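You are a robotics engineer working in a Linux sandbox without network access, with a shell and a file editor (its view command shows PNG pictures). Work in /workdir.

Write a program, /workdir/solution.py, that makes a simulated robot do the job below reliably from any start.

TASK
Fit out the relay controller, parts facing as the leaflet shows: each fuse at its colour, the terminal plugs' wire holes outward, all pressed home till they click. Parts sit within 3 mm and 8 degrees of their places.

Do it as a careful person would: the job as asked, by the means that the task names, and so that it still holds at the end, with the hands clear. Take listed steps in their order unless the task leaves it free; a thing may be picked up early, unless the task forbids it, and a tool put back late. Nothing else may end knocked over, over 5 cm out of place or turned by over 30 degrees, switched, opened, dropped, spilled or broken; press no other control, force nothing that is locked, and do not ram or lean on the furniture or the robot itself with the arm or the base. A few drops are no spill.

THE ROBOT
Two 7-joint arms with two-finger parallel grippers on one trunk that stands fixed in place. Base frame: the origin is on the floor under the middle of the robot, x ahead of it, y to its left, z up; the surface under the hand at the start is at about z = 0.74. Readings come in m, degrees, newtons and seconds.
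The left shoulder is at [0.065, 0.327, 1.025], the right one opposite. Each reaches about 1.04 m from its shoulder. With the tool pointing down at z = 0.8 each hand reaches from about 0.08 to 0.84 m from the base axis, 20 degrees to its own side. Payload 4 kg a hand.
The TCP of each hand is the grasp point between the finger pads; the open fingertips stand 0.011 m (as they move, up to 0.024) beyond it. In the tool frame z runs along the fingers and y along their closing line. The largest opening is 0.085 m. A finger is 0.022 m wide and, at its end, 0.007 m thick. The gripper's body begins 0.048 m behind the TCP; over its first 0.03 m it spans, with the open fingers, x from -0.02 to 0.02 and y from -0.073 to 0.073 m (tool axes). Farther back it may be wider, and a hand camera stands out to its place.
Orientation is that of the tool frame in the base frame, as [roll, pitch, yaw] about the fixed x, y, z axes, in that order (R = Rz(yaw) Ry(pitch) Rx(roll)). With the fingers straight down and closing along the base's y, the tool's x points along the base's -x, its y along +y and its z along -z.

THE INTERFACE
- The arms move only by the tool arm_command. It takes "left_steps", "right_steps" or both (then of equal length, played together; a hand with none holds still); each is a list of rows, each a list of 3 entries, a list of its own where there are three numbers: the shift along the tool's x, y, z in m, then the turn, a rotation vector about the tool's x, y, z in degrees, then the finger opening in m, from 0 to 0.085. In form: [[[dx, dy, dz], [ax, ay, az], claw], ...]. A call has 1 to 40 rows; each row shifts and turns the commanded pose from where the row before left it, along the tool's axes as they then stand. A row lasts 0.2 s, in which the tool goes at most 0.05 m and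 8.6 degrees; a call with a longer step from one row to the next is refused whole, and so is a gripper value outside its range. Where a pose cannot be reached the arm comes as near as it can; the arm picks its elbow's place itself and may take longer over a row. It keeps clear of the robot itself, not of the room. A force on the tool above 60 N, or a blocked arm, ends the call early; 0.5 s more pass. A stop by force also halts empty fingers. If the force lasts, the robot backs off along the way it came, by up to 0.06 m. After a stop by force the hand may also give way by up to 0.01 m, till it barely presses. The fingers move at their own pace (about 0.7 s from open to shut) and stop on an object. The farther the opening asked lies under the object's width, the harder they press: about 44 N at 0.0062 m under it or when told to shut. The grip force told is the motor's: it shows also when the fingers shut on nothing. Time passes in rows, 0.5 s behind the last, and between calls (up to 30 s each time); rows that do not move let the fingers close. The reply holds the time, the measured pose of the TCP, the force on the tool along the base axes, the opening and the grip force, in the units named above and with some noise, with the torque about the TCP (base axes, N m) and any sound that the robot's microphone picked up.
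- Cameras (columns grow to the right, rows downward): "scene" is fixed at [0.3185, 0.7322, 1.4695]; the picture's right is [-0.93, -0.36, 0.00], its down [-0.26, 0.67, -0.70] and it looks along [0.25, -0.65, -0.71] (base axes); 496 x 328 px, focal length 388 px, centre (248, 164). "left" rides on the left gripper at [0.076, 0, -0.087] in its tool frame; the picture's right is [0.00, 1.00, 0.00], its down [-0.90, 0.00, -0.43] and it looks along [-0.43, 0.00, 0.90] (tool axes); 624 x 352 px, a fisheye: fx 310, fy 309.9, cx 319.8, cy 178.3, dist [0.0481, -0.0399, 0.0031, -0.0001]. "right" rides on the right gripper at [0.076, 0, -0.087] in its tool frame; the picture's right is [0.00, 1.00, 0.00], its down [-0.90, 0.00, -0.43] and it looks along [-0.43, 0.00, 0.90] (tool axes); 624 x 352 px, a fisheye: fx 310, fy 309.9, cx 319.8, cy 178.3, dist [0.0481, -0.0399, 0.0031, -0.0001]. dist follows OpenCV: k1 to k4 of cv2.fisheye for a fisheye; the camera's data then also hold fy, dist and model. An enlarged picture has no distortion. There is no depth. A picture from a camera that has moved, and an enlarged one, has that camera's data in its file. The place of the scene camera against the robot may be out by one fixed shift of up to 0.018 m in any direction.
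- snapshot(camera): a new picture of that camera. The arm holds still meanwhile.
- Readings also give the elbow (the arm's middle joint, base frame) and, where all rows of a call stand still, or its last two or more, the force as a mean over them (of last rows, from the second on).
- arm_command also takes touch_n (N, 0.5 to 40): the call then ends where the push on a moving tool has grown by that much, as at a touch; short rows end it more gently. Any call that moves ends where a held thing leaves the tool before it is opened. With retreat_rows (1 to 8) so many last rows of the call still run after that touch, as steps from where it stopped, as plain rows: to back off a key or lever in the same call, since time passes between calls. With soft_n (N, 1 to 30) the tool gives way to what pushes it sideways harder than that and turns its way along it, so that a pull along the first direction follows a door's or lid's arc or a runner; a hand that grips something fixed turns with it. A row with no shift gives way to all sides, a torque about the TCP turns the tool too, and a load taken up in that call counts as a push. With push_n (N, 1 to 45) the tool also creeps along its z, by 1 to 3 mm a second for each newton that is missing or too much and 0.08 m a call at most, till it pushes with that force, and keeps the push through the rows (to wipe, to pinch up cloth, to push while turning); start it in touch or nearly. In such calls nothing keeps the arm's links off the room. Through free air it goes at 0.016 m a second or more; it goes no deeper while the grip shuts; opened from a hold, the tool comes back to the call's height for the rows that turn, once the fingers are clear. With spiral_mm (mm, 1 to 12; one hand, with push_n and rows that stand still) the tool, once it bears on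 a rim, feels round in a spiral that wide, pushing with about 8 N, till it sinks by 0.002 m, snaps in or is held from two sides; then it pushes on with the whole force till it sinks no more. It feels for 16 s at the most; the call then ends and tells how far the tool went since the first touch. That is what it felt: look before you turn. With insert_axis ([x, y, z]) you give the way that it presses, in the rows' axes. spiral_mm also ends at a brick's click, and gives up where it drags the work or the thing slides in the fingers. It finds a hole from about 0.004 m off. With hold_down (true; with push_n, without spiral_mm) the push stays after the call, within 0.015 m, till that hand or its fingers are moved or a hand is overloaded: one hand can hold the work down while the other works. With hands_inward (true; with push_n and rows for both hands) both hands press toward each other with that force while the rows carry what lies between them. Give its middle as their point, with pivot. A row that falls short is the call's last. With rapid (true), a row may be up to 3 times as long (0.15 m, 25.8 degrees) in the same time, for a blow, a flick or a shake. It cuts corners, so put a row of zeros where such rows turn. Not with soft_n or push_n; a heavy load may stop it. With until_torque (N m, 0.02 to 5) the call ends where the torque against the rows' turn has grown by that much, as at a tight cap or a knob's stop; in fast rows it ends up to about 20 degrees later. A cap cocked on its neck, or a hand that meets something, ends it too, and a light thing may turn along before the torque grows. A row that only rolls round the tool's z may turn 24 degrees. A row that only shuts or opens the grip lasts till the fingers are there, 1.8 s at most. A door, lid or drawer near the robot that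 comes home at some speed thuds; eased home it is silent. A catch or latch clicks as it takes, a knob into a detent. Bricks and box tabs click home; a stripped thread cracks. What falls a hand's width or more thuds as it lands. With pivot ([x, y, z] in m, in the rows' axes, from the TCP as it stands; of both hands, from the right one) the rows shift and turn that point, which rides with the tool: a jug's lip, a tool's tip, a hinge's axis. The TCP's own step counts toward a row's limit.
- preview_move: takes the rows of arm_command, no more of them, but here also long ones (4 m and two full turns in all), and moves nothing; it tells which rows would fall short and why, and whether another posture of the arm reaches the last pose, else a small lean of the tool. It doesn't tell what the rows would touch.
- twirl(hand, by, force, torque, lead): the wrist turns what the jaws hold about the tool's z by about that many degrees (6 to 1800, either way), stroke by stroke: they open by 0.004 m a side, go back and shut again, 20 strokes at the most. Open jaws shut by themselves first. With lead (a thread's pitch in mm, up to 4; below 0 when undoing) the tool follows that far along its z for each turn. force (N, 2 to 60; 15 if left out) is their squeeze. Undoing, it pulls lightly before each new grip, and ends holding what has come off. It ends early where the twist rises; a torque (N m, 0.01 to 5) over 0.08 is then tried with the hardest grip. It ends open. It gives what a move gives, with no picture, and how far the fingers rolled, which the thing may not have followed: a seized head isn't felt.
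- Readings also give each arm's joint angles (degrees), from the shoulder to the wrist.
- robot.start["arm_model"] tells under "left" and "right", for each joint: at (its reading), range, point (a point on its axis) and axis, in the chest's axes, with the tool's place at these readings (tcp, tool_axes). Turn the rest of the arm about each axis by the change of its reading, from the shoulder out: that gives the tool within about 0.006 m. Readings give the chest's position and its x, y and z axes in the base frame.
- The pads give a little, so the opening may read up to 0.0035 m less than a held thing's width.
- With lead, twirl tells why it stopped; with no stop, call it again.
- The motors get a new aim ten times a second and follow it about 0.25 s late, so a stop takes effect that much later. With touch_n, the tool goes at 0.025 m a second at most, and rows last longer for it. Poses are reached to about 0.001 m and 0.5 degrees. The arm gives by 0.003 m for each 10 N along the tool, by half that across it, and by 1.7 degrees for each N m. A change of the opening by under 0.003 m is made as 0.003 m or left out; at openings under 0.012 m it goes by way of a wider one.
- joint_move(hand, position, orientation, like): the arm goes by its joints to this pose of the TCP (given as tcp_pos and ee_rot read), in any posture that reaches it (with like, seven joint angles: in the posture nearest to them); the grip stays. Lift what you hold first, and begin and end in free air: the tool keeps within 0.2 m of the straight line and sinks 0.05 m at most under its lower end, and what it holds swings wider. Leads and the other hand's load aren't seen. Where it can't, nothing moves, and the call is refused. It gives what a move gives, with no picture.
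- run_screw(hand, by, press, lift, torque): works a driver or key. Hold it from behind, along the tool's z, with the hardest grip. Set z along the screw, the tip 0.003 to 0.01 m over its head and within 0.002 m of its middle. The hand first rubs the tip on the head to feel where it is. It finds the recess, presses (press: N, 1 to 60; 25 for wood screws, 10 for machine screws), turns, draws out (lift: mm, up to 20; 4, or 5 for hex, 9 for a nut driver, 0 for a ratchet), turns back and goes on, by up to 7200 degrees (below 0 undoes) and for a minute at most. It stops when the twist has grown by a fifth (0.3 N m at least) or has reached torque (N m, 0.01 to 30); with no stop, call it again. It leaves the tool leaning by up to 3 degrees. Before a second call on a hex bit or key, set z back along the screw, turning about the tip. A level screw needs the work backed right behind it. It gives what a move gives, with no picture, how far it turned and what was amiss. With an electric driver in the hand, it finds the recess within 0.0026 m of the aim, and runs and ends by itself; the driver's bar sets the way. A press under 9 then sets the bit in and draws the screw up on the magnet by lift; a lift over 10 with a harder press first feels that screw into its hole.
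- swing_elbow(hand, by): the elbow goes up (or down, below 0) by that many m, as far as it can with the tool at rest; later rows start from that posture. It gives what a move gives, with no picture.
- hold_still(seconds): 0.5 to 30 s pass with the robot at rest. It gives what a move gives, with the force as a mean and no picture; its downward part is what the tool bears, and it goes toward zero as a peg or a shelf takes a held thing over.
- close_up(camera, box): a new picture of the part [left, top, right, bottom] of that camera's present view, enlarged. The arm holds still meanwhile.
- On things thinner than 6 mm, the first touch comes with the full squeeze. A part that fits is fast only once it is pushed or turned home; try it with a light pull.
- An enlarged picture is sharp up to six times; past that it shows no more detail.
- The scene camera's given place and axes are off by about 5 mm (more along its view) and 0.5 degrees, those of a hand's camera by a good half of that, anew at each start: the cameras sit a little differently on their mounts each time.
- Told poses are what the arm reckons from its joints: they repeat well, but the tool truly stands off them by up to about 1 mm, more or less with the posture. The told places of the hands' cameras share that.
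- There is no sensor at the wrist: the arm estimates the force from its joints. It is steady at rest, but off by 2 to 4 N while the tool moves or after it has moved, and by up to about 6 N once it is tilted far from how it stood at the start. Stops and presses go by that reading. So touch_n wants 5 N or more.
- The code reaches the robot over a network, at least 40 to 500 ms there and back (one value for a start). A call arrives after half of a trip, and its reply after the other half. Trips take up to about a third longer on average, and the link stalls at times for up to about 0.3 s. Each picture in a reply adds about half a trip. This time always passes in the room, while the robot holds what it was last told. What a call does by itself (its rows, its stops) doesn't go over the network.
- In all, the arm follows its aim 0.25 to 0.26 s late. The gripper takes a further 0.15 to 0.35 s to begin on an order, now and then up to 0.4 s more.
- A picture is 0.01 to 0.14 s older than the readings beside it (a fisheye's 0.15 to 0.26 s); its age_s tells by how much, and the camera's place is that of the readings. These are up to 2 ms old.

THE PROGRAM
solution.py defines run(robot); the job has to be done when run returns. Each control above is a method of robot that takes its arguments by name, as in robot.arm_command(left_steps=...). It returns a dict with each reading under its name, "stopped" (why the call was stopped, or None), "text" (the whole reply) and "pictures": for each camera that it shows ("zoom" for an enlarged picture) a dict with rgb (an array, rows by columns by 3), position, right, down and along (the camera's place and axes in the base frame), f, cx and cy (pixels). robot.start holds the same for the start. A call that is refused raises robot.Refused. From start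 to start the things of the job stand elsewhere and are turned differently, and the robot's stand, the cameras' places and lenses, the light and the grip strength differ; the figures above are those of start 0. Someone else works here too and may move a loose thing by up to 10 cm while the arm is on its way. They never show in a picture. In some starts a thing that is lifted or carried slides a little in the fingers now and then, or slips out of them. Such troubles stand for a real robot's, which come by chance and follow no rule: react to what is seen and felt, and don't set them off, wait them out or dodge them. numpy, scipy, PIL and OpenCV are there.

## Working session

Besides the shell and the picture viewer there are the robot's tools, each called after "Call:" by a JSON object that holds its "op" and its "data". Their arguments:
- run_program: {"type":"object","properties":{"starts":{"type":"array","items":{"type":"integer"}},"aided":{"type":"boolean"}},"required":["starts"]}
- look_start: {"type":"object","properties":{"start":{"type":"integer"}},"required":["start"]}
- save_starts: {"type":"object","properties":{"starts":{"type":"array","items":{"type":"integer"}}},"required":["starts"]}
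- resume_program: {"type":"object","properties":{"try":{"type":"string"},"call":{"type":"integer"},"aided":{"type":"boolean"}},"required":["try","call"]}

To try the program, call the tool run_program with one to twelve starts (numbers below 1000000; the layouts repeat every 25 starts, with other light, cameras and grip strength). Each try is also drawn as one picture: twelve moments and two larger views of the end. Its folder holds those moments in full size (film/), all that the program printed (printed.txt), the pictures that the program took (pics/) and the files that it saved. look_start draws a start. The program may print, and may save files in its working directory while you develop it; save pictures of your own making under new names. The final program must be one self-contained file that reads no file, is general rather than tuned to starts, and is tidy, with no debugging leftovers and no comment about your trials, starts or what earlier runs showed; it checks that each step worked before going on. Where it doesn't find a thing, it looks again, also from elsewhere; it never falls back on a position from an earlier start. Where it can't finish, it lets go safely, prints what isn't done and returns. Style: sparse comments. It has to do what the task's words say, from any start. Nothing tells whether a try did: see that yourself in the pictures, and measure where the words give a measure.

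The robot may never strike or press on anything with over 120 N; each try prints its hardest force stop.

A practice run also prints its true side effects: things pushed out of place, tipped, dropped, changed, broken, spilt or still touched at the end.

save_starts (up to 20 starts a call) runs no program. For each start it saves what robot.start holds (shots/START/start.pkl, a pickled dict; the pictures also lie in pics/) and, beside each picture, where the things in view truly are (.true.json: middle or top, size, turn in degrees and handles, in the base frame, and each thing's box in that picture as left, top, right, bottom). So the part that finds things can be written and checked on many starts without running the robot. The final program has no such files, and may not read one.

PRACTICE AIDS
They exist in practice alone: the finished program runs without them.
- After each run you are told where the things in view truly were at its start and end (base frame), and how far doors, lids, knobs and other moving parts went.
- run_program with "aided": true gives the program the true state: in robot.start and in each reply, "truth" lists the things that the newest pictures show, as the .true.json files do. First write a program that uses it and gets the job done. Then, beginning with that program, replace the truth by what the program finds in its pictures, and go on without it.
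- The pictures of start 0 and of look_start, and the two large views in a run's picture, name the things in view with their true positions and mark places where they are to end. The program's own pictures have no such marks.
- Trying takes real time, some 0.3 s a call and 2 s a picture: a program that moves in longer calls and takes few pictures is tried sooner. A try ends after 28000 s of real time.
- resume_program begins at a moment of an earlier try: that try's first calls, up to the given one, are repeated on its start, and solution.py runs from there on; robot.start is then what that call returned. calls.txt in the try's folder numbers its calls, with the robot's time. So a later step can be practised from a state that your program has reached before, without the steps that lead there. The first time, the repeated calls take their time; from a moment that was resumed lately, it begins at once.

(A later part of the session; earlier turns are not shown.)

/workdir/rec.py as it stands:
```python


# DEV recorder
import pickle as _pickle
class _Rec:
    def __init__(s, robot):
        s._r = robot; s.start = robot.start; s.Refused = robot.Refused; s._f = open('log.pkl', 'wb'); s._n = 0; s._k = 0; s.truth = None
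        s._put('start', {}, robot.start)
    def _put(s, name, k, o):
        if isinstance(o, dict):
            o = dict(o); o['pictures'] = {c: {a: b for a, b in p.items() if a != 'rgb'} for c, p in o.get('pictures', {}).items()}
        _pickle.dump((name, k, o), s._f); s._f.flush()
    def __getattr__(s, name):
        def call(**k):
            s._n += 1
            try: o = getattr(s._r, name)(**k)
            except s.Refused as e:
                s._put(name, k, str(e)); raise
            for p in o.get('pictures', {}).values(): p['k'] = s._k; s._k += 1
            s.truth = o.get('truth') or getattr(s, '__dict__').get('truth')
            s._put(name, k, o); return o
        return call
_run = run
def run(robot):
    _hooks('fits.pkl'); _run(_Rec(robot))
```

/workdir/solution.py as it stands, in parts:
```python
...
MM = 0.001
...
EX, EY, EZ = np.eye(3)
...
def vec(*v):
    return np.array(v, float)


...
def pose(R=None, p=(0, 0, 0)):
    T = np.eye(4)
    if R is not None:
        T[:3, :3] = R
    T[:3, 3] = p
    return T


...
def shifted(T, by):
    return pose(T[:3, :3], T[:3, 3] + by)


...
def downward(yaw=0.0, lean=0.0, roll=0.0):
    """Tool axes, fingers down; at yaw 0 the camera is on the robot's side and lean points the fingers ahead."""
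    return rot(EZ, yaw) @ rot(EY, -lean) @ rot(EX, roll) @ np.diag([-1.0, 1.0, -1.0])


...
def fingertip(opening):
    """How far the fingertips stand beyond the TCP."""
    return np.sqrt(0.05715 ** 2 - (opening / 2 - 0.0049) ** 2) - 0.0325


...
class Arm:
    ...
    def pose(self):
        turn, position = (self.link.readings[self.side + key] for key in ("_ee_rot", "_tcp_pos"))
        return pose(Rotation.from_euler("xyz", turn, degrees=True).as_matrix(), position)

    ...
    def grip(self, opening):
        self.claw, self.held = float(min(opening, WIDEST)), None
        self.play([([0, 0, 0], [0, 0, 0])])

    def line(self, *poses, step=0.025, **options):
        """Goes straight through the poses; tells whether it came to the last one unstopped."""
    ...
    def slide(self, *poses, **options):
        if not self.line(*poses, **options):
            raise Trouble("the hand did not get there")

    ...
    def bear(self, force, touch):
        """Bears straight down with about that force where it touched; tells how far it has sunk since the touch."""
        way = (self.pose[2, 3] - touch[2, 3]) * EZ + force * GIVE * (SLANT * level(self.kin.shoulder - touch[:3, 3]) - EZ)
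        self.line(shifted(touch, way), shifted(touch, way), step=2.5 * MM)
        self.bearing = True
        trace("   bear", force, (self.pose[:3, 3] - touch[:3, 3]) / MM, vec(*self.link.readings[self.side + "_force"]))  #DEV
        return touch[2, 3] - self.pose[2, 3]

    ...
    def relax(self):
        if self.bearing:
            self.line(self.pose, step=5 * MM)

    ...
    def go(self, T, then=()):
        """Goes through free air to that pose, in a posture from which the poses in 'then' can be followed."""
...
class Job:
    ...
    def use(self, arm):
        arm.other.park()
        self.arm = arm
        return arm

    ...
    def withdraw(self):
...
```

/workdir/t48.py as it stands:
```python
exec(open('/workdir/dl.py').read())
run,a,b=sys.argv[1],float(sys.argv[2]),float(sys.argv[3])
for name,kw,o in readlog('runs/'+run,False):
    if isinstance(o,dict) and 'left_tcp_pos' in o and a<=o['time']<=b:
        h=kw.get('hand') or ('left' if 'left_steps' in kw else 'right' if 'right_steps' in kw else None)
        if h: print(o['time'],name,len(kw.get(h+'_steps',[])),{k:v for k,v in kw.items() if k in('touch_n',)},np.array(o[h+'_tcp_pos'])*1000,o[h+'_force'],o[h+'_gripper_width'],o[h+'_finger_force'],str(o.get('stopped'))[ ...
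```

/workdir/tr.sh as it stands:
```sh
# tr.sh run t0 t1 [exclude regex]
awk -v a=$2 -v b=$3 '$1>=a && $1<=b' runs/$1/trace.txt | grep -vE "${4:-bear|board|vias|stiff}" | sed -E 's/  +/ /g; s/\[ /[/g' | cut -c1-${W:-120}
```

```bash
cd /workdir && W=135 bash tr.sh 049_start63 845 880 'found' | cut -c1-120; python t48.py 049_start63 860 872 | cut -c1-200; cat > x12.py <<'E'


def run(robot):
    global JOB
    JOB=job=Job(robot); link=job.link; arm=job.use(job.arms[1]); s=arm.side
    def show(w,T0):
        r=link('close_up',camera=s,box=[200,100,440,340]); t=[t for t in r.get('truth',[]) if 'control m' in t['name'] or 'relay c' in t['name']]
        print(w,round(link.readings['time']),((arm.pose[:3,3]-T0[:3,3])/MM).round(1),link.readings[s+'_force'],[(x['centre'],x['yaw'],x['tilt']) for x in t if 'purple' in x['name']])
    arm.grip(0); tip=fingertip(0)
    R=downward(12,20); A=pose(R,vec(0.660,-0.016,0.764)-tip*R[:,2]+0.004*EZ)
    arm.go(shifted(A,0.08*EZ),[A]); arm.slide(shifted(A,0.012*EZ)); show('over',A)
    arm.line(shifted(A,-0.01*EZ),step=1.5*MM,touch_n=6); T0=arm.pose; show('touch',A)
    for f in (10,20,30,36):
        arm.bear(f,T0); show(f,T0)
    for k in range(3):
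        arm.call('hold_still',seconds=10); show('held',T0)
    arm.relax(); arm.line(shifted(T0,0.05*EZ)); show('off',T0)
    job.withdraw()
E
cat src/*.py hooks.py x12.py rec.py > solution.py
```

```text
 852.6 locate 1.67 0.92 0.75 
 856.0 locate 1.56 0.19 0.05 
 864.3 gripped 50.0 of 50.0 [-0.09 -0.83 -0.21] [0.9 0.3 2.5] 28.4
 867.4 heard thud
 868.1 TROUBLE Trouble the arm was held up
862.6 arm_command 14 {'touch_n': 8} [ 580.8 -297.8  765.1] [-0.1, 0.5, 2.7] 0.0592 0.1 None
864.3 arm_command 1 {} [ 580.7 -297.4  765.1] [0.9, 0.3, 2.5] 0.05 28.4 None
866.0 arm_command 5 {'touch_n': 12} [ 580.7 -298.1  779.2] [0.4, -0.1, 0.4] 0.05 28.6 None
867.4 arm_command 4 {} [ 580.8 -297.8  859.8] [-0.8, -0.5, 0.9] 0.0477 1.4 None
868.1 joint_move 0 {} [ 580.8 -297.3  860.2] [-0.6, -0.2, 1.2] 0.0063 1.8 stopped (right hand): the held thing left the tool; the commanded pose
870.6 joint_move 0 {} [399.7 -52.8 860.4] [-0.5, 0.8, 0.8] 0.0 20.6 None
```

Call:
{"op": "run_program", "data": {"starts": [10], "aided": true}}

```text
start 10: the program ran to its end; ended at 67 s after 26 calls; force stops 0; side effects: none; picture: runs/050_start10/film.png
truly, at the start (base frame, m): red fuse middle [0.628, 0.152, 0.742], turned -142.0 degrees; blue fuse middle [0.58, 0.277, 0.754], turned -90.0 degrees; yellow fuse middle [0.438, 0.026, 0.742], turned 167.0 degrees; green fuse middle [0.58, 0.229, 0.754], turned -90.0 degrees; green terminal plug middle [0.617, 0.343, 0.746], turned -148.0 degrees; green terminal plug middle [0.444, 0.287, 0.746], turned -26.0 degrees; green terminal plug middle [0.383, 0.077, 0.746], turned -85.0 degrees; green terminal plug middle [0.454, 0.098, 0.746], turned 149.0 degrees; blue display module middle [0.431, -0.341, 0.749], turned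 129.0 degrees; purple control module middle [0.641, -0.02, 0.754], turned -168.0 degrees; red radio module middle [0.635, -0.45, 0.754], turned 76.0 degrees; white knob middle [0.418, -0.113, 0.748], turned 139.0 degrees; orange relay middle [0.777, 0.308, 0.75], turned 113.0 degrees; orange relay middle [0.665, 0.229, 0.765], turned -90.0 degrees; orange relay middle [0.77, 0.176, 0.75], turned 4.0 degrees; orange relay middle [0.713, 0.133, 0.75], turned -108.0 degrees
truly, at the end (base frame, m): red fuse middle [0.628, 0.152, 0.742], turned -142.0 degrees; blue fuse middle [0.58, 0.277, 0.754], turned -90.0 degrees; yellow fuse middle [0.438, 0.026, 0.742], turned 167.0 degrees; green fuse middle [0.58, 0.229, 0.754], turned -90.0 degrees; green terminal plug middle [0.617, 0.343, 0.746], turned -148.0 degrees; green terminal plug middle [0.444, 0.287, 0.746], turned -26.0 degrees; green terminal plug middle [0.383, 0.077, 0.746], turned -85.0 degrees; green terminal plug middle [0.454, 0.098, 0.746], turned 149.0 degrees; blue display module middle [0.431, -0.341, 0.749], turned 129.0 degrees; purple control module middle [0.641, -0.02, 0.754], turned -168.0 degrees; red radio module middle [0.635, -0.45, 0.754], turned 76.0 degrees; white knob middle [0.418, -0.113, 0.748], turned 139.0 degrees; orange relay middle [0.777, 0.308, 0.75], turned 113.0 degrees; orange relay middle [0.665, 0.229, 0.765], turned -90.0 degrees; orange relay middle [0.77, 0.176, 0.75], turned 4.0 degrees; orange relay middle [0.713, 0.133, 0.75], turned -108.0 degrees
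over 10 [-0.5  0.2 11.4] [0.8, 0.3, 1.1] [([0.641, -0.02, 0.754], -168.0, 1)]
touch 14 [-0.3  0.2 -2.3] [-0.7, 0.3, -0.5] [([0.641, -0.02, 0.754], -168.0, 2)]
10 16 [ 0.1  0.  -0.1] [-1.0, -0.2, 6.4] [([0.641, -0.02, 0.754], -168.0, 2)]
20 18 [-0.1 -0.1 -0.1] [0.6, 0.9, 11.8] [([0.641, -0.02, 0.754], -168.0, 2)]
30 20 [-0.3 -0.2 -0.2] [0.6, 0.5, 17.1] [([0.641, -0.02, 0.754], -168.0, 2)]
36 22 [-0.4 -0.2 -0.2] [0.3, 0.4, 20.8] [([0.641, -0.02, 0.754], -168.0, 2)]
held 33 [-0.4 -0.2 -0.2] [0.4, 0.5, 20.8] [([0.641, -0.02, 0.754], -168.0, 2)]
held 44 [-0.4 -0.2 -0.2] [0.4, 0.5, 20.7] [([0.641, -0.02, 0.754], -168.0, 2)]
held 55 [-0.4 -0.2 -0.2] [0.2, 0.4, 20.8] [([0.641, -0.02, 0.754], -168.0, 2)]
off 59 [-0.2 -0.5 50.1] [0.1, 0.8, -1.8] [([0.641, -0.02, 0.754], -168.0, 1)]
```

```bash
cd /workdir && cat final.sh mk.sh && wc -l src/*.py && grep -n "left the tool\|held up" src/*.py
```

```text
cd /workdir && cat src/*.py | grep -v '#DEV' > solution.py && python3 -m py_compile solution.py && wc -l solution.py && ! grep -nE "trace\(|truth|JOB|open\(" solution.py; md5sum solution.py
cd /workdir && cat src/*.py hooks.py rec.py > solution.py && python3 -m py_compile solution.py && wc -l solution.py
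   115 src/a_head.py
   111 src/b_kin.py
   146 src/c_shapes.py
   128 src/d_things.py
   152 src/e_pictures.py
    43 src/f_hand.py
   122 src/g_find.py
   315 src/h_parts.py
   280 src/i_plan.py
   279 src/j_arm.py
   581 src/k_job.py
  2272 total
src/j_arm.py:217:                raise Trouble("the arm was held up")
```

```bash
cd /workdir && cat src/j_arm.py
```

```text
# ---------------------------------------------------------------- the arms

class Trouble(Exception):
    """A step that did not work."""


class Refusal(Trouble):
    """The robot would not make a move."""


class Slipped(Trouble):
    """The part has left the fingers."""


class Resisted(Trouble):
    """A part would not come away, or would not go in."""


class BoardMoved(Trouble):
    """The board is not where it was seen."""


class Link:
    """The robot and its latest readings."""

    def __init__(self, robot):
        self.robot, self.readings, self.clicks = robot, robot.start, 0

    def __call__(self, control, **arguments):
        try:
            reply = getattr(self.robot, control)(**arguments)
        except self.robot.Refused as refusal:
            trace("REFUSED", control, refusal)  #DEV
            raise Refusal(f"{control} was refused: {refusal}") from None
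        if "left_tcp_pos" in reply:
            self.readings = reply
        self.clicks += any(sound in str(reply.get("heard")) for sound in ("snap", "click"))
        if reply.get("heard"): trace("  heard", reply["heard"])  #DEV
        return reply


# Place in the tool's frame and radius of the balls that enclose the hand.
HAND_BALLS = MM * np.array([(0, 0, 25, 28), (0, 32, 0, 28), (0, -32, 0, 28), (0, 45, -55, 40), (0, -45, -55, 40),
                            (70, 0, -107, 52), (0, 0, -120, 55), (0, 0, -185, 55), (0, 0, -250, 55)])
BALL_RADII = np.r_[HAND_BALLS[:, 3], np.full(6, 0.055)]
# For each newton of a straight push down the arm gives way upward and, by a share of that, away from its shoulder.
GIVE, SLANT = 0.57 * MM, 0.4


def hover(tool):
    return shifted(tool, 0.03 * EZ - 0.04 * tool[:3, 2])


class Arm:
    def __init__(self, link, side):
        self.link, self.side = link, side
        start, picture = link.readings, link.readings["pictures"][side]
        self.kin = Kinematics(start["arm_model"][side], pose(np.array(start["chest axes"]).T, start["chest position"]))
        self.mount = inv(self.pose) @ camera_pose(picture)
        self.matrix = np.array([[picture["f"], 0, picture["cx"]], [0, picture["fy"], picture["cy"]], [0, 0, 1]])
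        self.distortion, self.frame = vec(*picture["dist"]), vec(*picture["rgb"].shape[1::-1])
        self.shift, self.gain = None, np.ones(3)
        self.aim, self.bearing, self.claw, self.held = self.pose, False, WIDEST, None
        self.rest = pose(downward(), (0.3, 0.47 * self.kin.side, 1.02))
        self.other, self.leaflet = None, None
        self.dice = np.random.default_rng(0)

    @property
    def pose(self):
        turn, position = (self.link.readings[self.side + key] for key in ("_ee_rot", "_tcp_pos"))
        return pose(Rotation.from_euler("xyz", turn, degrees=True).as_matrix(), position)

    @property
    def joints(self):
        return vec(*self.link.readings[self.side + "_joint angles"])

    @property
    def opening(self):
        return self.link.readings[self.side + "_gripper_width"]

    @property
    def squeeze(self):
        return self.link.readings[self.side + "_finger_force"]

    def strain(self, T):
        return 0.4 * max(self.kin.cost(P) for P in (T, shifted(T, 0.09 * EZ), shifted(hover(T), 0.03 * EZ)))

    def call(self, control, **arguments):
        """Tells whether the call was stopped."""
        stopped = self.link(control, **arguments).get("stopped")
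        if self.held is not None and (self.opening < 2 * MM or self.squeeze < 1):
            self.held, self.bearing = None, False
            raise Slipped("the part left the fingers")
        return bool(stopped)

    def play(self, rows, **options):
        return self.call("arm_command", **{self.side + "_steps": [[*row, self.claw] for row in rows]}, **options)

    def grip(self, opening):
        self.claw, self.held = float(min(opening, WIDEST)), None
        self.play([([0, 0, 0], [0, 0, 0])])

    def line(self, *poses, step=0.025, **options):
        """Goes straight through the poses; tells whether it came to the last one unstopped."""
        rows, A = [], self.aim if self.bearing or close(self.aim, self.pose, 1.4 * MM, 1) else self.pose
        for B in poses:
            count = 1 + int(max(np.array(gap(A, B)) / (step, 7)))
            for i in range(count):
                D = inv(blend(A, B, i / count)) @ blend(A, B, (i + 1) / count)
                rows.append((D[:3, 3].tolist(), np.degrees(rotvec(D[:3, :3])).tolist()))
            A = B
        stopped = any(self.play(rows[i:i + 40], **options) for i in range(0, len(rows), 40))
        self.aim, self.bearing = self.pose if stopped else A, False
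        return not stopped and close(self.pose, A, 4 * MM, 3)

    def slide(self, *poses, **options):
        if not self.line(*poses, **options):
            raise Trouble("the hand did not get there")

    def feel(self, T, force, near_enough, step=4 * MM):
        """Goes to the pose or till it touches; a touch far from the pose is tried again, as the reading is rough."""
        self.line(T, step=step, touch_n=force)
        if gap(self.pose, T)[0] > near_enough:
            self.line(T, step=step, touch_n=force + 3)
        return gap(self.pose, T)[0] < near_enough

    def bear(self, force, touch):
        """Bears straight down with about that force where it touched; tells how far it has sunk since the touch."""
        way = (self.pose[2, 3] - touch[2, 3]) * EZ + force * GIVE * (SLANT * level(self.kin.shoulder - touch[:3, 3]) - EZ)
        self.line(shifted(touch, way), shifted(touch, way), step=2.5 * MM)
        self.bearing = True
        trace("   bear", force, (self.pose[:3, 3] - touch[:3, 3]) / MM, vec(*self.link.readings[self.side + "_force"]))  #DEV
        return touch[2, 3] - self.pose[2, 3]

    def touch_down(self, most):
        """Goes down till it bears lightly on something; gives the pose of that touch."""
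        touch = self.pose
        self.line(shifted(touch, -most * EZ), step=1.5 * MM, touch_n=6)
        touch[2, 3] = self.pose[2, 3]
        touch[2, 3] -= self.bear(4, touch)
        return touch

    def relax(self):
        if self.bearing:
            self.line(self.pose, step=5 * MM)

    def balls(self, q):
        T, points, _ = self.kin.chain(q)
        hand = HAND_BALLS[:, :3] @ T[:, :3, :3].swapaxes(1, 2) + T[:, None, :3, 3]
        fore = np.linspace(points[:, 5], points[:, 3], 5, axis=1)
        return np.hstack([hand, fore, (points[:, 3:4] + points[:, 1:2]) / 2])

    def clearances(self, postures):
        """For each posture, the room to spare over the work, to the back wall, the other arm, the leaflet and the trunk."""
        centres, theirs = self.balls(postures), self.other.balls(self.other.joints[None])[0]
        to_other = (np.linalg.norm(centres[:, :, None] - theirs, axis=3) - BALL_RADII).min(2) - 0.025
        to_leaflet = self.leaflet.query(centres, distance_upper_bound=0.1)[0] - 0.012 if self.leaflet else to_other
        to_trunk = self.kin.leeway(centres) + 0.055
        rooms = centres[..., 2] - TABLE - 0.055, 1.02 - centres[..., 0], to_other, to_leaflet, to_trunk
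        return (np.stack(rooms, 1) - BALL_RADII).min(2)

    def passable(self, stops):
        """Whether the joints can go from posture to posture on a tame path that is clear of the room."""
        legs = [np.linspace(a, b, 2 + int(np.abs(a - b).max() / 4)) for a, b in zip(stops, stops[1:])]
        for leg in legs:
            T, J = self.kin.jacobian(leg)
            path = T[:, :3, 3] - T[0, :3, 3]
            along = np.clip(path @ unit(path[-1]), 0, np.linalg.norm(path[-1]))
            if np.linalg.norm(path - np.outer(along, unit(path[-1])), axis=1).max() > 0.18:
                return False
            if path[:, 2].min() < min(path[-1, 2], 0) - 0.04:
                return False
            mobility = np.linalg.svd(J, compute_uv=False)[:, -1]
            if self.held is not None and mobility.min() < min(0.04, 0.95 * mobility[[0, -1]].min()):
                return False
        rooms = self.clearances(np.vstack(legs))
        return (rooms.min(0) > np.minimum(rooms[[0, -1]].min(0), 0) - 4 * MM).all()

    def routes(self, start, goal):
        """Lists of postures between start and goal, the plainest first."""
        def moved(q, up, back):
            T = self.kin.chain(q)[0]
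            return self.kin.refine(shifted(T, up * EZ + back * level(self.kin.shoulder - T[:3, 3])), q)
        yield []
        for up, back in ((0.07, 0.03), (0.14, 0.08), (0.1, 0.18), (0.25, 0.15)):
            yield [moved((start + goal) / 2, up, back)]
            yield [moved(start, up, back), moved(goal, up, back)]
            yield [moved(q, up, back) for q in np.linspace(start, goal, 4)]
        ends = moved(start, 0.1, 0.06), moved(goal, 0.1, 0.06)
        for count, spread in ((1, 12), (2, 12), (1, 25), (2, 25), (3, 20)):
            for _ in range(50):
                vias = np.linspace(start, goal, count + 2)[1:-1] + self.dice.normal(0, spread, 7) * vec(1, 1, 1, 1, 2, 1, 1)
                if np.isfinite(self.kin.strain(vias)).all():
                    yield list(vias)
                    yield [ends[0], *vias, ends[1]]

    def go(self, T, then=()):
        """Goes through free air to that pose, in a posture from which the poses in 'then' can be followed."""
        goal = self.kin.solve(T, self.joints, then)
        if goal is None:
            raise Trouble("out of reach")
        refusals = 0
        for vias in self.routes(self.joints, goal):
            if any(q is None for q in vias) or not self.passable([self.joints, *vias, goal]):
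                continue
            if vias: trace("  vias", len(vias))  #DEV
            try:
                stopped = any(self.jump(q) for q in vias) or self.jump(goal, T)
            except Refusal:
                refusals += 1
                if refusals < 4:
                    continue
                raise
            if stopped or not close(self.pose, T, 5 * MM, 3):
                raise Trouble("the arm was held up")
            return
        raise Trouble("no free way")

    def jump(self, posture, T=None, halvings=2):
        """Moves the joints to that posture, by halves if the robot will not do it in one; tells whether it was stopped."""
        T = self.kin.chain(posture)[0] if T is None else T
        angles = Rotation.from_matrix(T[:3, :3]).as_euler("xyz", degrees=True)
        try:
            self.aim = T
            return self.call("joint_move", hand=self.side, position=T[:3, 3].tolist(), orientation=angles.tolist(),
                             like=posture.tolist())
        except Refusal:
            if not halvings:
                raise
        return self.jump((self.joints + posture) / 2, None, halvings - 1) or self.jump(posture, T, halvings - 1)

    def rise(self):
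        """Lifts the hand clear of the work."""
        if (lack := TABLE + 0.125 - self.pose[2, 3]) > 0.01:
            self.line(shifted(self.pose, lack * EZ))

    def park(self):
        if gap(self.pose, self.rest)[0] > 0.02:
            self.rise()
            self.go(self.rest)

    def open_wide(self):
        if self.claw != WIDEST:
            self.grip(WIDEST)

    def close_up(self, box, wait=True):
        if wait:
            self.call("hold_still", seconds=0.5)
        picture = self.link("close_up", camera=self.side, box=[int(b) for b in box])["pictures"]["zoom"]
        shift = np.zeros(3) if self.shift is None else self.shift
        # The camera's told place strays a little from the tool's, by which the moves are made.
        tool = pose(camera_pose(picture)[:3, :3] @ self.mount[:3, :3].T, self.pose[:3, 3])
        return View({**picture, "position": apply(tool, self.mount[:3, 3])}, shift, self.gain, tool, self.opening)

    def look(self, point, field):
        """An enlarged picture about that point, that wide."""
        p = apply(inv(self.pose @ self.mount), point)
        uv = cv2.fisheye.projectPoints(p.reshape(1, 1, 3), np.zeros(3), np.zeros(3), self.matrix, self.distortion)[0].ravel()
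        half = int(np.clip(field / 2 / np.linalg.norm(p) * self.matrix[0, 0], 52, (self.frame[1] - 2) / 2))
        uv = np.clip(uv, half, self.frame - 1 - half)
        return self.close_up([*(uv - half), *(uv + half)])

    def tiles(self):
        """Two wide pictures of the table; the first ones also serve to set the camera's place and colours right."""
        shots = []
        for opening in (0.04, WIDEST) if self.shift is None else ():
            self.grip(opening)
            shots.append(self.close_up([150, 130, 490, 351]))
        if shots:
            shift, contrast = camera_shift(shots)
            trace("camera", self.side, shift / MM, contrast)  #DEV
            self.shift = shift if contrast > 0.25 else None
        views = [self.close_up([120, 0, 350, 230], not shots), self.close_up([290, 0, 520, 230], False)]
        if shots:
            gain = PALETTE["mat"][0] / np.median(np.vstack([view.rgb[200::4, ::4].reshape(-1, 3) for view in views]), 0)
            self.gain[:] = gain / gain.mean()
        return views
```

```bash
cd /workdir && cat src/k_job.py
```

```text
# ---------------------------------------------------------------- the job

# Where the tool stands against its aim when a tenon bears on a socket's rim.
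RIM = -0.7 * MM


def trace(*words):  #DEV
    print(f"{JOB.link.readings['time']:6.1f}", *(np.round(w, 2) if isinstance(w, (float, np.ndarray)) else w for w in words), flush=True, file=open("trace.txt", "a"))  #DEV
def truth(name, T):  #DEV
    c = apply(T, PARTS[name].shape.middle)  #DEV
    things = [t for t in getattr(JOB.link.robot, "truth", None) or [] if all(w in t["name"] for w in name.split()) and "holder" not in t["name"]]  #DEV
    if not things: return ""  #DEV
    t = min(things, key=lambda t: np.linalg.norm(t["centre"] - c))  #DEV
    return f"err {np.round((c - t['centre']) / MM, 1)} tilt {tilt_of(T):.0f}/{t['tilt']} yaw {heading(T[:3, 0]):.0f}/{t['yaw']}"  #DEV
class Thing:
    """A part or a piece of furniture; a part may have been placed by a hand, or started into a socket."""

    def __init__(self, name, T, shape=None):
        self.name, self.T, self.kind = name, T, PARTS.get(name)
        self.shape = shape or self.kind.shape
        self.placed, self.started, self.tries, self.misses = False, None, 0, 0

    @property
    def middle(self):
        return apply(self.T, self.shape.middle)

    @property
    def flat(self):
        return bool((self.kind.rests @ self.T[2, :3]).max() > 0.999)


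class Place:
    def __init__(self, name, seat):
        self.name, self.T, self.filled = name, pose(p=vec(*seat) * MM), False


class Job:
    # Hand, y, and the stops along x with the hand's lean.
    SWEEP = (("left", 0.25, ((0.36, 0), (0.55, 0), (0.69, 15))),
             ("right", -0.44, ((0.36, 0), (0.55, 0), (0.69, 15))),
             ("right", -0.08, ((0.69, 15), (0.55, 0), (0.36, 0))))
    SECOND_SWEEP = (("right", -0.26, ((0.3, 0), (0.45, 0), (0.62, 0), (0.7, 25))),
                    ("right", -0.55, ((0.7, 25), (0.47, 0))),
                    ("left", 0.48, ((0.33, 0), (0.52, 0), (0.7, 25))),
                    ("left", 0.1, ((0.7, 25), (0.62, 0), (0.45, 0), (0.3, 0))))

    def __init__(self, robot):
        self.link = Link(robot)
        self.arms = [Arm(self.link, side) for side in HANDS]
        self.arms[0].other, self.arms[1].other = self.arms[::-1]
        self.board, self.furniture, self.loose, self.places = None, [], [], []
        self.trying, self.failures, self.removals, self.resistances = [], [], Counter(), Counter()

    def fitted(self):
        return [Thing(place.name, self.board.T @ place.T) for place in self.places if place.filled]

    def things(self, *but):
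        return [thing for thing in self.furniture + self.fitted() + self.loose if thing not in but]

    def solids(self, *but):
        return [(thing.T, thing.shape) for thing in self.things(*but)]

    def missing(self):
        names = [place.name for place in self.places if not place.filled]
        for part in self.loose:
            names.remove(part.name)
        return names

    def use(self, arm):
        arm.other.park()
        self.arm = arm
        return arm

    # ------------------------------------------------------------ looking

    def look_down(self, arms, x, y, lean):
        T = pose(downward(0, lean), (x, y, TABLE + 0.26))
        arm = self.use(min(arms, key=lambda arm: arm.kin.cost(T) + (arm is not self.arm)))
        arm.open_wide()
        arm.go(T)

    def overlook(self, x, y):
        self.look_down(self.arms, np.clip(x, 0.3, 0.69), y, np.clip((x - 0.58) * 150, 0, 25))

    def sweep(self, columns):
        views = []
        for side, y, stops in columns:
            for x, lean in stops:
                with suppress(Trouble):
                    self.look_down([self.arms[HANDS.index(side)]], x, y, lean)
                    views += self.arm.tiles()
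        return views

    def find_furniture(self, views):
        ground = ground_map(views, TABLE + BOARD_HEIGHT)
        T = None
        if self.board:
            fitted = [(place.T, PARTS[place.name].shape.cores) for place in self.places if place.filled]
            T = fit_board(self.board.T, views, fitted)
        if T is None and (T := find_board(views, ground)) is None:
            return False
        if not self.board:
            labels = read_labels(views, T)
            self.board, self.places = Thing("board", T, board_shape(labels)), [Place(*place) for place in places(labels)]
        self.board.T, foot = T, find_leaflet(views, T)
        taken = [(T, BOARD), *([] if foot is None else [(foot, LEAFLET_FOOT)])]
        self.furniture = [self.board, *(Thing("rack", *rack) for rack in find_racks(views, ground, taken))]
        if foot is not None:
            self.furniture.append(Thing("leaflet", foot @ LEAFLET_SLOPE, LEAFLET))
            for arm in self.arms:
                arm.leaflet = KDTree(apply(foot @ LEAFLET_SLOPE, LEAFLET.skin(8 * MM)[0]))
        return True

    def update(self, views, looks=2):
        """Forgets the loose parts that the views show to be gone and finds the missing ones, with so many closer looks."""
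        sights = [Sight(view, self.solids(*self.loose)) for view in views]
        for part in list(self.loose):
            screens = screens_of(near(self.solids(part), part.middle, 0.06))
            fits = [sight.colour_fit(part.kind, aligned(part.T, part.shape, sight.view), screens)
                    for sight in sights if sight.view.shows(sight.view.project(part.middle), 40)]
            if max(fits, default=0) < -0.15:
                trace("gone", part.name, part.middle, max(fits))  #DEV
                self.loose.remove(part)
        for sight in sights:
            sight.learn([(part.T, part.shape) for part in self.loose])
        found, doubtful = find_parts(sights, self.missing())
        for name, T in found: trace("   found", name, apply(T, PARTS[name].shape.middle), truth(name, T))  #DEV
        self.loose += [Thing(name, T) for name, T in found]
        for name, T in islice((find for find in doubtful if find[0] in self.missing()), looks):
            trace("   doubtful", name, apply(T, PARTS[name].shape.middle), truth(name, T))  #DEV
            with suppress(Trouble):
                self.loose.append(self.inspect(Thing(name, T), 0.85))

    def inspect(self, part, least=0.78):
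        """Looks closely at the part from straight above."""
        self.overlook(part.middle[0] + 0.04 - 0.02 * (part.tries % 5), part.middle[1])
        self.locate(part, [self.sight(part, 0.12)], least)
        return part

    def survey(self, afresh=True):
        """Finds the furniture and the parts; looks from more places if something stays unseen."""
        self.loose, views = [] if afresh else self.loose, []
        for columns, looks in ((self.SWEEP, 3), (self.SECOND_SWEEP, 6)):
            views += self.sweep(columns)
            if self.find_furniture(views):
                self.update(views, looks)
                trace("SURVEY", len(self.furniture), len(self.loose), "missing", self.missing())  #DEV
                if not self.missing():
                    return

    def search(self, points, bearable):
        """Looks about the points, then everywhere, till no more than that many parts are missing."""
        for x, y, _ in points:
            for ahead in (0.02, -0.08):
                with suppress(Trouble):
                    self.overlook(x + ahead, y)
                    self.update(self.arm.tiles())
                trace("search", self.missing())  #DEV
                if len(self.missing()) <= bearable:
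                    return
        self.survey()

    def sight(self, part, field):
        """Looks at the part, and corrects the places of the things about it."""
        things = self.things(part)
        sight = Sight(self.arm.look(part.middle, field), [(thing.T, thing.shape) for thing in things])
        for thing, solid in zip(things, sight.solids):
            if near([solid], part.middle, field / 3):
                thing.T = solid[0]
        return sight

    def locate(self, part, sights, least=0.78):
        kind = part.kind
        guesses = [(0, part.T, part.flat), *sights[0].guesses(kind, part.middle)]
        score, T = fit_part(kind, guesses, sights, part.T if part.placed else None)
        trace(" locate", score, *kind.apart(T, part.T) * vec(1000, 1), truth(part.name, T))  #DEV
        if score < 1.05:
            others = [fit_thoroughly(kind, apply(T, kind.shape.middle), sights)]
            others += [(s, P) for s, _, P in candidates(sights[:1], [part.name]) if s > 0.9] if score < 0.95 else []
            score, T = max([(score + 0.05, T), *others], key=lambda other: other[0])
            trace(" locate again", score, truth(part.name, T))  #DEV
        if score < least:
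            self.loose = [other for other in self.loose if other is not part]
            raise Trouble(f"the {part.name} is not where it was")
        T = min((T @ S for S in kind.turns), key=lambda P: gap(P, part.T)[1])
        part.T = plug_facing(T, sights) if kind.keyed else T

    def shown_on_board(self, part):
        """Whether a look shows the part standing where it should on the board."""
        on_board = inv(self.board.T) @ part.T
        sight = self.sight(part, 0.1)
        part.T = self.board.T @ on_board
        screens = screens_of(near(sight.solids, part.middle, 0.06))
        trace(" shown", sight.colour_fit(part.kind, part.T, screens), Edges(part.shape, part.T, sight.view, 1.5 * MM, screens).match(), truth(part.name, part.T))  #DEV
        return sight.colour_fit(part.kind, part.T, screens) > -0.15

    def refit_board(self, views, part):
        """Corrects the board's pose by views over the held part, the widest first."""
        for view in views:
            view.screens.append((view.tool @ self.arm.held, part.shape.boxes))
        parts = [(thing.T, thing.shape) for thing in self.things(part, *self.furniture)]
        screens = screens_of(near(parts, self.board.middle, 0.15))
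        T = refine(BOARD, self.board.T, views, level_at(TABLE + BOARD_HEIGHT, 0.05 * MM), (5, 3, 2, 1.2, 0.8, 0.6), screens)
        match = Edges(BOARD, T, views[0], 0.8 * MM, screens).match()
        trace(" board", match, (T[:3, 3] - self.board.T[:3, 3]) / MM, T[2, 3] / MM, heading(T[:3, 0]))  #DEV
        for view in views:
            view.screens.pop()
        if match < 0.2:
            raise BoardMoved("the board is not where it was")
        self.board.T = T

    def check_hold(self, part, view):
        """Corrects the held part's pose by the view; tells how far it was off."""
        before = self.arm.held
        score, held = fit_held(part.kind, before, Sight(view, self.solids(part)))
        trace(" held", score, (apply(held, part.shape.middle) - apply(before, part.shape.middle)) / MM, np.degrees(rotvec(held[:3, :3] @ before[:3, :3].T))[1], truth(part.name, view.tool @ held))  #DEV
        if score < 0.55:
            raise Trouble(f"the {part.name} does not sit right in the fingers")
        self.arm.held = held
        return part.kind.apart(held, before)[0]

    # ------------------------------------------------------------ picking and putting down

    def surcharge(self, part, stay):
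        """What a hand in some direction costs extra: for a change of hand or of approach, and for having failed there."""
        present = self.arm.pose[:3, :3]

        def extra(arm, R):
            cost = 0.5 * (arm is not self.arm) + stay * 4 * (arm is not self.arm or angle(R.T @ present) > 16)
            return cost + sum(3 for who, T in self.failures if who is arm and angle(R.T @ T[:3, :3]) < 25
                              and np.linalg.norm(T[:3, 3] - part.middle) < 0.05)
        return extra

    def plan(self, part, place, stay=False):
        """A move with the part; a shove if no good grip fits or several have missed."""
        setting = self.solids(part), self.arms, self.surcharge(part, stay)
        move = plan(part.kind, part.T, place and self.board.T @ place.T, *setting)
        if (move is None or move.awkward or part.misses > 3) and tilt_of(part.T) > 15:
            return best_shove(part.kind, part.T, *setting, 0) or best_shove(part.kind, part.T, *setting, 25) or move
        return move

    def lookout(self, tool):
        """A pose well over the grip and to its side, clear of the leaflet, and the way from there to the grip."""
        arm, options = self.arm, []
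        for up, aside, cost in ((0.065, 0.04, 0), (0.065, -0.04, 0), (0.065, 0, 2), (0.025, 0, 6)):
            T = shifted(hover(tool), up * EZ + aside * tool[:3, 1])
            way = [shifted(hover(tool), (up - 0.01) * EZ), hover(tool), tool]
            if (q := arm.kin.solve(T, arm.joints, way)) is not None:
                options.append((cost + arm.kin.cost(T) - 300 * min(arm.clearances(q[None])[0, 1:].min(), 0), T, way))
        if not options:
            raise Trouble("out of reach")
        return min(options, key=lambda option: option[0])[1:]

    def approach(self, part, place):
        """Brings a hand over the part, looks twice and gives the move to make; None if this approach does not suit."""
        move = self.plan(part, place)
        if move is None:
            trace(part.name, "NO WAY", part.middle, f"tilt {tilt_of(part.T):.0f}")  #DEV
            self.inspect(part)
            return None
        arm, tool = self.use(move.arm), part.T @ move.grip
        if isinstance(move, Shove): trace(part.name, "-> shove", arm.side, move.shift / MM, move.cost)  #DEV
        if not isinstance(move, Shove): trace(part.name, "->", "seat" if move.goal.seat else f"table {tilt_of(move.goal.T):.0f}", arm.side, part.middle, f"tilt {tilt_of(part.T):.0f} lean {lean_of(tool):.0f}>{lean_of(move.goal.T @ move.grip):.0f} w {move.width / MM:.0f} cost {move.cost:.1f}", "shallow" * int(move.shallow), "rough" * int(move.rough))  #DEV
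        self.trying = [(arm, tool)]
        arm.open_wide()
        arm.go(*self.lookout(tool))
        sights, planned = [], part.T
        for field in (0.2, 0.11):
            if sights:
                arm.slide(shifted(hover(tool), max((arm.pose - hover(tool))[2, 3] - 0.01, 0) * EZ), hover(tool))
            sights.insert(0, self.sight(part, field))
            self.locate(part, sights)
            fresh = self.plan(part, place, stay=True)
            if fresh and fresh.arm is arm and close(tool, part.T @ fresh.grip, 0.03, 25):
                move, planned = fresh, part.T
            elif not close(planned, part.T, 1.5 * MM, 5):
                trace(" other plan", fresh and gap(tool, part.T @ fresh.grip))  #DEV
                return None
            tool = part.T @ move.grip
        return move

    def grasp(self, part, move):
        """Comes down from the hover and shuts the fingers on the part; gives the opening they had."""
        arm, tool, tips = self.arm, part.T @ move.grip, part.T @ move.tips
        fits = [s for s in SLACKS
                if room(tips[:3, :3], tips[:3, 3], np.zeros(1), move.width, s, move.source.cloud)[0] > -1e-4]
        opening = opening_for(move.width, max(fits, default=SLACKS[-1]))
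        self.trying = [(arm, tool)]
        arm.grip(opening)
        arm.line(hover(tool))
        if not arm.feel(tool, 8, 3 * MM, 5 * MM):
            trace(" short", (arm.pose[:3, 3] - tool[:3, 3]) / MM)  #DEV
            raise Trouble("the fingers met something on the way")
        if move.shallow:
            lower = tool[2, 3] - arm.touch_down(4 * MM)[2, 3]
            arm.line(shifted(tool, (0.5 * MM + fingertip(move.width) - fingertip(opening) - lower) * EZ))
        arm.grip(0)
        trace(" gripped", arm.opening / MM, "of", move.width / MM, (arm.pose[:3, 3] - tool[:3, 3]) / MM, vec(*self.link.readings[arm.side + "_force"]), arm.squeeze)  #DEV
        least = 3 * MM if move.rough else max(move.width - 3.5 * MM, 3 * MM)
        if arm.squeeze < 2 or not least < arm.opening < move.width + 2.5 * MM:
            arm.grip(opening)
            raise Trouble(f"the fingers did not close on the {part.name}")
        held = inv(arm.pose) @ part.T
        held = pose(toward(held[:3, :3] @ move.grip[:3, 1], EY)) @ held
        held[1, 3] -= apply(held, move.grip[:3, 3])[1]
        arm.held = held

    def shove(self, part, move):
        arm, tool = self.arm, part.T @ move.grip
        self.trying, self.failures = [], [*self.failures, (arm, tool)]
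        arm.grip(0)
        arm.slide(hover(tool))
        if arm.feel(tool, 8, 2 * MM, 5 * MM):
            arm.line(shifted(tool, move.shift), step=4 * MM, touch_n=9)
            share = np.linalg.norm((arm.pose - tool)[:2, 3]) / np.linalg.norm(move.shift)
            part.T, part.placed, part.misses = blend(part.T, move.end, share), False, 0
        trace(" shoved", (arm.pose - tool)[:3, 3] / MM, move.shift / MM, vec(*self.link.readings[arm.side + "_force"]))  #DEV
        arm.line(hover(arm.pose), step=0.012)
        arm.open_wide()
        self.locate(part, [self.sight(part, 0.14)])

    def comes_away(self):
        arm = self.arm
        return arm.feel(shifted(arm.pose, 0.014 * EZ), 12, 6 * MM, 3 * MM)

    def let_go(self):
        arm = self.arm
        arm.relax()
        arm.grip(arm.opening + 6 * MM)
        arm.line(hover(arm.pose), step=0.012)

    def pick(self, part, move):
        self.grasp(part, move)
        tool = self.arm.pose
        if not self.comes_away():
            self.arm.line(tool, step=3 * MM)
            self.let_go()
            part.tries += 5
            raise Resisted(f"the {part.name} does not come away")
        part.misses, self.trying = 0, []
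        self.arm.slide(shifted(tool, 0.095 * EZ))

    def put_down(self, part, T, known):
        """Lowers the part by touch to that pose; 'known' tells whether the pads have fixed how it sits in them."""
        arm, tool = self.arm, T @ inv(self.arm.held)
        arm.go(shifted(tool, 0.095 * EZ), [tool])
        if known:
            self.check_hold(part, arm.look(apply(arm.pose @ arm.held, part.shape.middle), 0.09))
            if lean_of(T @ inv(arm.held)) < max(lean_of(tool), 55):
                tool = T @ inv(arm.held)
        arm.slide(shifted(tool, 0.05 * EZ))
        arm.feel(shifted(tool, -0.012 * EZ), 6, 0.0135)
        trace(" down", (arm.pose[:3, 3] - tool[:3, 3]) / MM)  #DEV
        if arm.pose[2, 3] - tool[2, 3] > (6 if known else 15) * MM:
            raise Trouble("something lies in the way")
        part.T, part.placed = T, known
        self.let_go()

    def set_aside(self, part):
        """Puts the held part on a bare spot, the same way up; at worst, down where it is."""
        arm, solids = self.arm, self.solids(part)
        now = arm.pose @ arm.held
        poses = [stance.T for stance in table_stances(part.kind, [now[2, :3]], free_spots(solids, now[:3, 3], 3), solids)]
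        for T in sorted(poses, key=lambda T: arm.strain(T @ inv(arm.held)) + gap(T, now)[1] / 90)[:6]:
            if arm.held is not None:
                with suppress(Trouble):
                    arm.rise()
                    self.put_down(part, T, False)
                    return
        if arm.held is not None:
            arm.feel(shifted(arm.pose, -0.3 * EZ), 7, 0)
            self.let_go()
        self.loose.remove(part)

    # ------------------------------------------------------------ fitting

    def feel_in(self, aim, doubt):
        """Pecks about the aim on the socket's rim till the tenon sinks in; gives that touch's pose and the rim's height."""
        arm, clicks, across = self.arm, self.link.clicks, level(aim[:3, 1])
        axes = np.array([np.cross(across, EZ), across, EZ])
        spots = grid(np.arange(-28, 29), np.arange(-14, 15)) * 0.25 * MM
        sight = axes @ aim[:3, :3] @ (arm.mount - arm.held)[:3, 3]
        unexplored, rims, rim, way_up = np.ones(spots.shape[:2]), [], RIM, []
        for _ in range(14):
            # A part that sits higher in the fingers than it looked also sits nearer to the camera.
            centre = 0.7 * np.clip(rim - RIM, -3 * MM, 3 * MM) * sight[:2] / sight[2]
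            belief = unexplored * (1 + (((spots - centre) / (doubt, 0.8 * MM)) ** 2).sum(-1) / 4) ** -3
            spot = spots.reshape(-1, 2)[ndimage.uniform_filter(belief, 7).argmax()] @ axes[:2]
            arm.slide(*way_up, shifted(aim, spot + (max(rims, default=MM) + 2.5 * MM) * EZ), step=0.01)
            arm.line(shifted(aim, spot - 0.015 * EZ), step=1.5 * MM, touch_n=6)
            touch = arm.pose
            touch[2, 3] -= arm.bear(5, touch)
            for force in (12, 16, 20, 24):
                sunk = arm.bear(force, touch)
                off = axes @ (arm.pose - aim)[:3, 3]
                trace("  peck", force, off / MM, sunk / MM)  #DEV
                if self.link.clicks > clicks or sunk > 1.2 * MM and rim - off[2] > 2.5 * MM:
                    return touch, rim
                if sunk < 0.4 * MM and (rim - off[2] < MM or force > 16):
                    break
            unexplored *= 1 - 0.85 * np.exp(-(np.linalg.norm(spots - off[:2], axis=-1) / MM) ** 4)
            rims.append(off[2])
            rim, way_up = np.percentile(rims, 70), [shifted(touch, 2.5 * MM * EZ)]
            if sunk > 1.2 * MM or abs(off[2]) > 5 * MM and len(rims) > 2:
                break
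        raise Resisted("the part does not enter its socket")

    def push(self, touch, clicks, weak=False):
        """Bears down ever harder till there is a click; tells whether there was."""
        for force in (17, 21) if weak else (20, 25, 30, 36):
            if self.link.clicks == clicks and touch[2, 3] - self.arm.pose[2, 3] < 12 * MM:
                self.arm.bear(force, touch)
        self.arm.relax()
        trace(" PUSHED", self.link.clicks - clicks, (touch - self.arm.pose)[2, 3] / MM)  #DEV
        return self.link.clicks > clicks

    def insert(self, part, move, place):
        """Sets the held part into its socket and pushes; one that does not click is left standing there to be taken anew."""
        arm, entry, clicks = self.arm, part.kind.entry, self.link.clicks
        on_board = inv(self.board.T) @ move.goal.T

        def tool(height):
            return shifted(self.board.T @ on_board @ inv(arm.held), height * EZ)
        arm.go(tool(0.08), [tool(0)])
        views, slid = [], 0
        for up, field in ((0.035, 0.18), (0.005, 0.12)):
            if views:
                arm.slide(tool(0.05), tool(entry + 0.012))
            views.append(arm.look(apply(self.board.T, on_board[:3, 3] + up * EZ), field))
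            slid += self.check_hold(part, views[-1])
            self.refit_board(views, part)
        touch, rim = self.feel_in(tool(entry), min(0.8 * MM + slid / 6, 2 * MM))
        home = self.board.T @ on_board
        if self.push(touch, clicks, move.weak):
            self.finish(part, place, home)
            return
        self.check_hold(part, arm.look(home[:3, 3] + 0.01 * EZ, 0.09))
        height = (arm.pose @ arm.held - home)[2, 3] - rim
        trace(" started", height / MM, tilt_of(arm.pose @ arm.held))  #DEV
        if not -2 * MM < height < entry - 2 * MM or tilt_of(arm.pose @ arm.held) > 5:
            raise Trouble(f"the {part.name} does not stand in its socket")
        part.T, part.started = shifted(home, max(height, 3 * MM) * EZ), place
        self.let_go()

    def press(self, part, place):
        """Takes a part that stands in its socket anew, squarely, and pushes it home; if it stays loose, draws it out."""
        part.started, clicks = None, self.link.clicks
        cloud, height = cloud_about(part.middle, self.solids(part)), (part.T - self.board.T @ place.T)[2, 3]
        seat = Stance(part.kind, shifted(part.T, -height * EZ), cloud, True)
        move = best_move(Stance(part.kind, part.T, cloud, True), [(seat, 0)], self.arms, self.surcharge(part, False))
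        if move is None:
            raise Trouble(f"no way to press the {part.name}")
        arm, tool = self.use(move.arm), part.T @ move.grip
        trace(part.name, "press", arm.side, f"lean {lean_of(tool):.0f} w {move.width / MM:.0f} cost {move.cost:.1f}")  #DEV
        arm.open_wide()
        arm.go(shifted(hover(tool), 0.03 * EZ), [tool])
        arm.slide(hover(tool))
        if not self.shown_on_board(part):
            raise Trouble(f"the {part.name} does not stand in its socket")
        self.grasp(part, move)
        if not self.push(arm.pose, clicks):
            stand = arm.pose
            if self.comes_away():
                raise Trouble(f"the {part.name} does not click")
            arm.line(stand, step=3 * MM)
        self.finish(part, place, shifted(part.T, -height * EZ))

    def finish(self, part, place, home):
        part.T = home
        self.let_go()
        if not self.shown_on_board(part):
            raise Trouble(f"the {part.name} does not show in its socket")
        trace(" HOME", part.name)  #DEV
        place.filled = True
        self.loose.remove(part)

    # ------------------------------------------------------------ the whole

    def carry(self, part, place):
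        """Makes one move with the part toward its place, or with no place aside."""
        if part.started:
            self.press(part, place)
        elif isinstance(move := self.approach(part, place), Shove):
            self.shove(part, move)
        elif move:
            self.pick(part, move)
            if move.goal.seat:
                self.insert(part, move, place)
            else:
                self.put_down(part, move.goal.T, not move.rough)

    def attempt(self, part, place):
        part.tries, part.misses = part.tries + 1, part.misses + 1
        missing, origin, self.trying = len(self.missing()), part.middle, []
        try:
            self.carry(part, place)
            self.arm.rise()
            return
        except (Trouble, ValueError) as trouble:
            trace("TROUBLE", type(trouble).__name__, trouble)  #DEV
            if isinstance(trouble, ValueError): import traceback; trace(traceback.format_exc())  #DEV
            cause, scene = type(trouble), self.arm.pose[:3, 3]
        self.failures += self.trying
        self.resistances[place] += cause is Resisted
        with suppress(Trouble):
            if cause is Slipped:
                self.loose.remove(part)
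            elif self.arm.held is not None:
                self.set_aside(part)
            self.arm.rise()
        if cause is BoardMoved:
            self.survey()
        else:
            self.search([part.middle] if part in self.loose else [scene, origin], missing)

    def astray(self, part):
        on_board = bool(near([(self.board.T, BOARD)], part.middle, 0.01)) and part.middle[2] > TABLE + BOARD_HEIGHT
        return on_board and not part.started

    def clear_board(self, place):
        """Takes off the board what lies on it and is not wanted yet."""
        while strays := [part for part in self.loose if part.name != place.name and self.astray(part)
                         and part.tries < 4 and self.removals[part.name] < 4]:
            self.removals[strays[0].name] += 1
            self.attempt(strays[0], None)

    def fill(self, place, attempts):
        for count in range(attempts):
            if place.filled or self.resistances[place] > 2:
                return
            if count in (5, 10):
                self.survey(afresh=False)
            mine = [part for part in self.loose
                    if part.name == place.name and part.started in (None, place) and part.tries < 12]
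            if not mine:
                return
            part = min(mine, key=lambda p: (not p.started, p.tries // 5, not self.astray(p), not p.placed,
                                            -round(p.T[2, 2]), p.middle[0]))
            self.attempt(part, None if self.astray(part) and not part.flat else place)

    def undone(self):
        return [place.name for place in self.places if not place.filled] if self.places else ["all parts (no board found)"]

    def work(self):
        """Goes through the places in turn, and again through those left while that still helps."""
        for attempts in (15, 10, 5):
            self.survey()
            self.removals.clear()
            self.resistances.clear()
            before = self.undone()
            for place in self.places:
                if not place.filled:
                    self.clear_board(place)
                    self.fill(place, attempts)
            if not self.undone() or self.places and self.undone() == before:
                return

    def withdraw(self):
        with suppress(Trouble):
            if self.arm.held is not None:
                self.arm.feel(shifted(self.arm.pose, -0.3 * EZ), 7, 0)
                self.let_go()
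        for arm in (self.arm, self.arm.other):
            with suppress(Trouble):
                arm.park()


def run(robot):
    global JOB  #DEV
    job = Job(robot)
    JOB = job  #DEV
    try:
        job.work()
    except Exception as error:
        print(f"Stopped by {error!r}")
        import traceback; trace(traceback.format_exc())  #DEV
    job.withdraw()
    print("Not fitted: " + ", ".join(job.undone()) if job.undone() else "All parts are fitted.")
```

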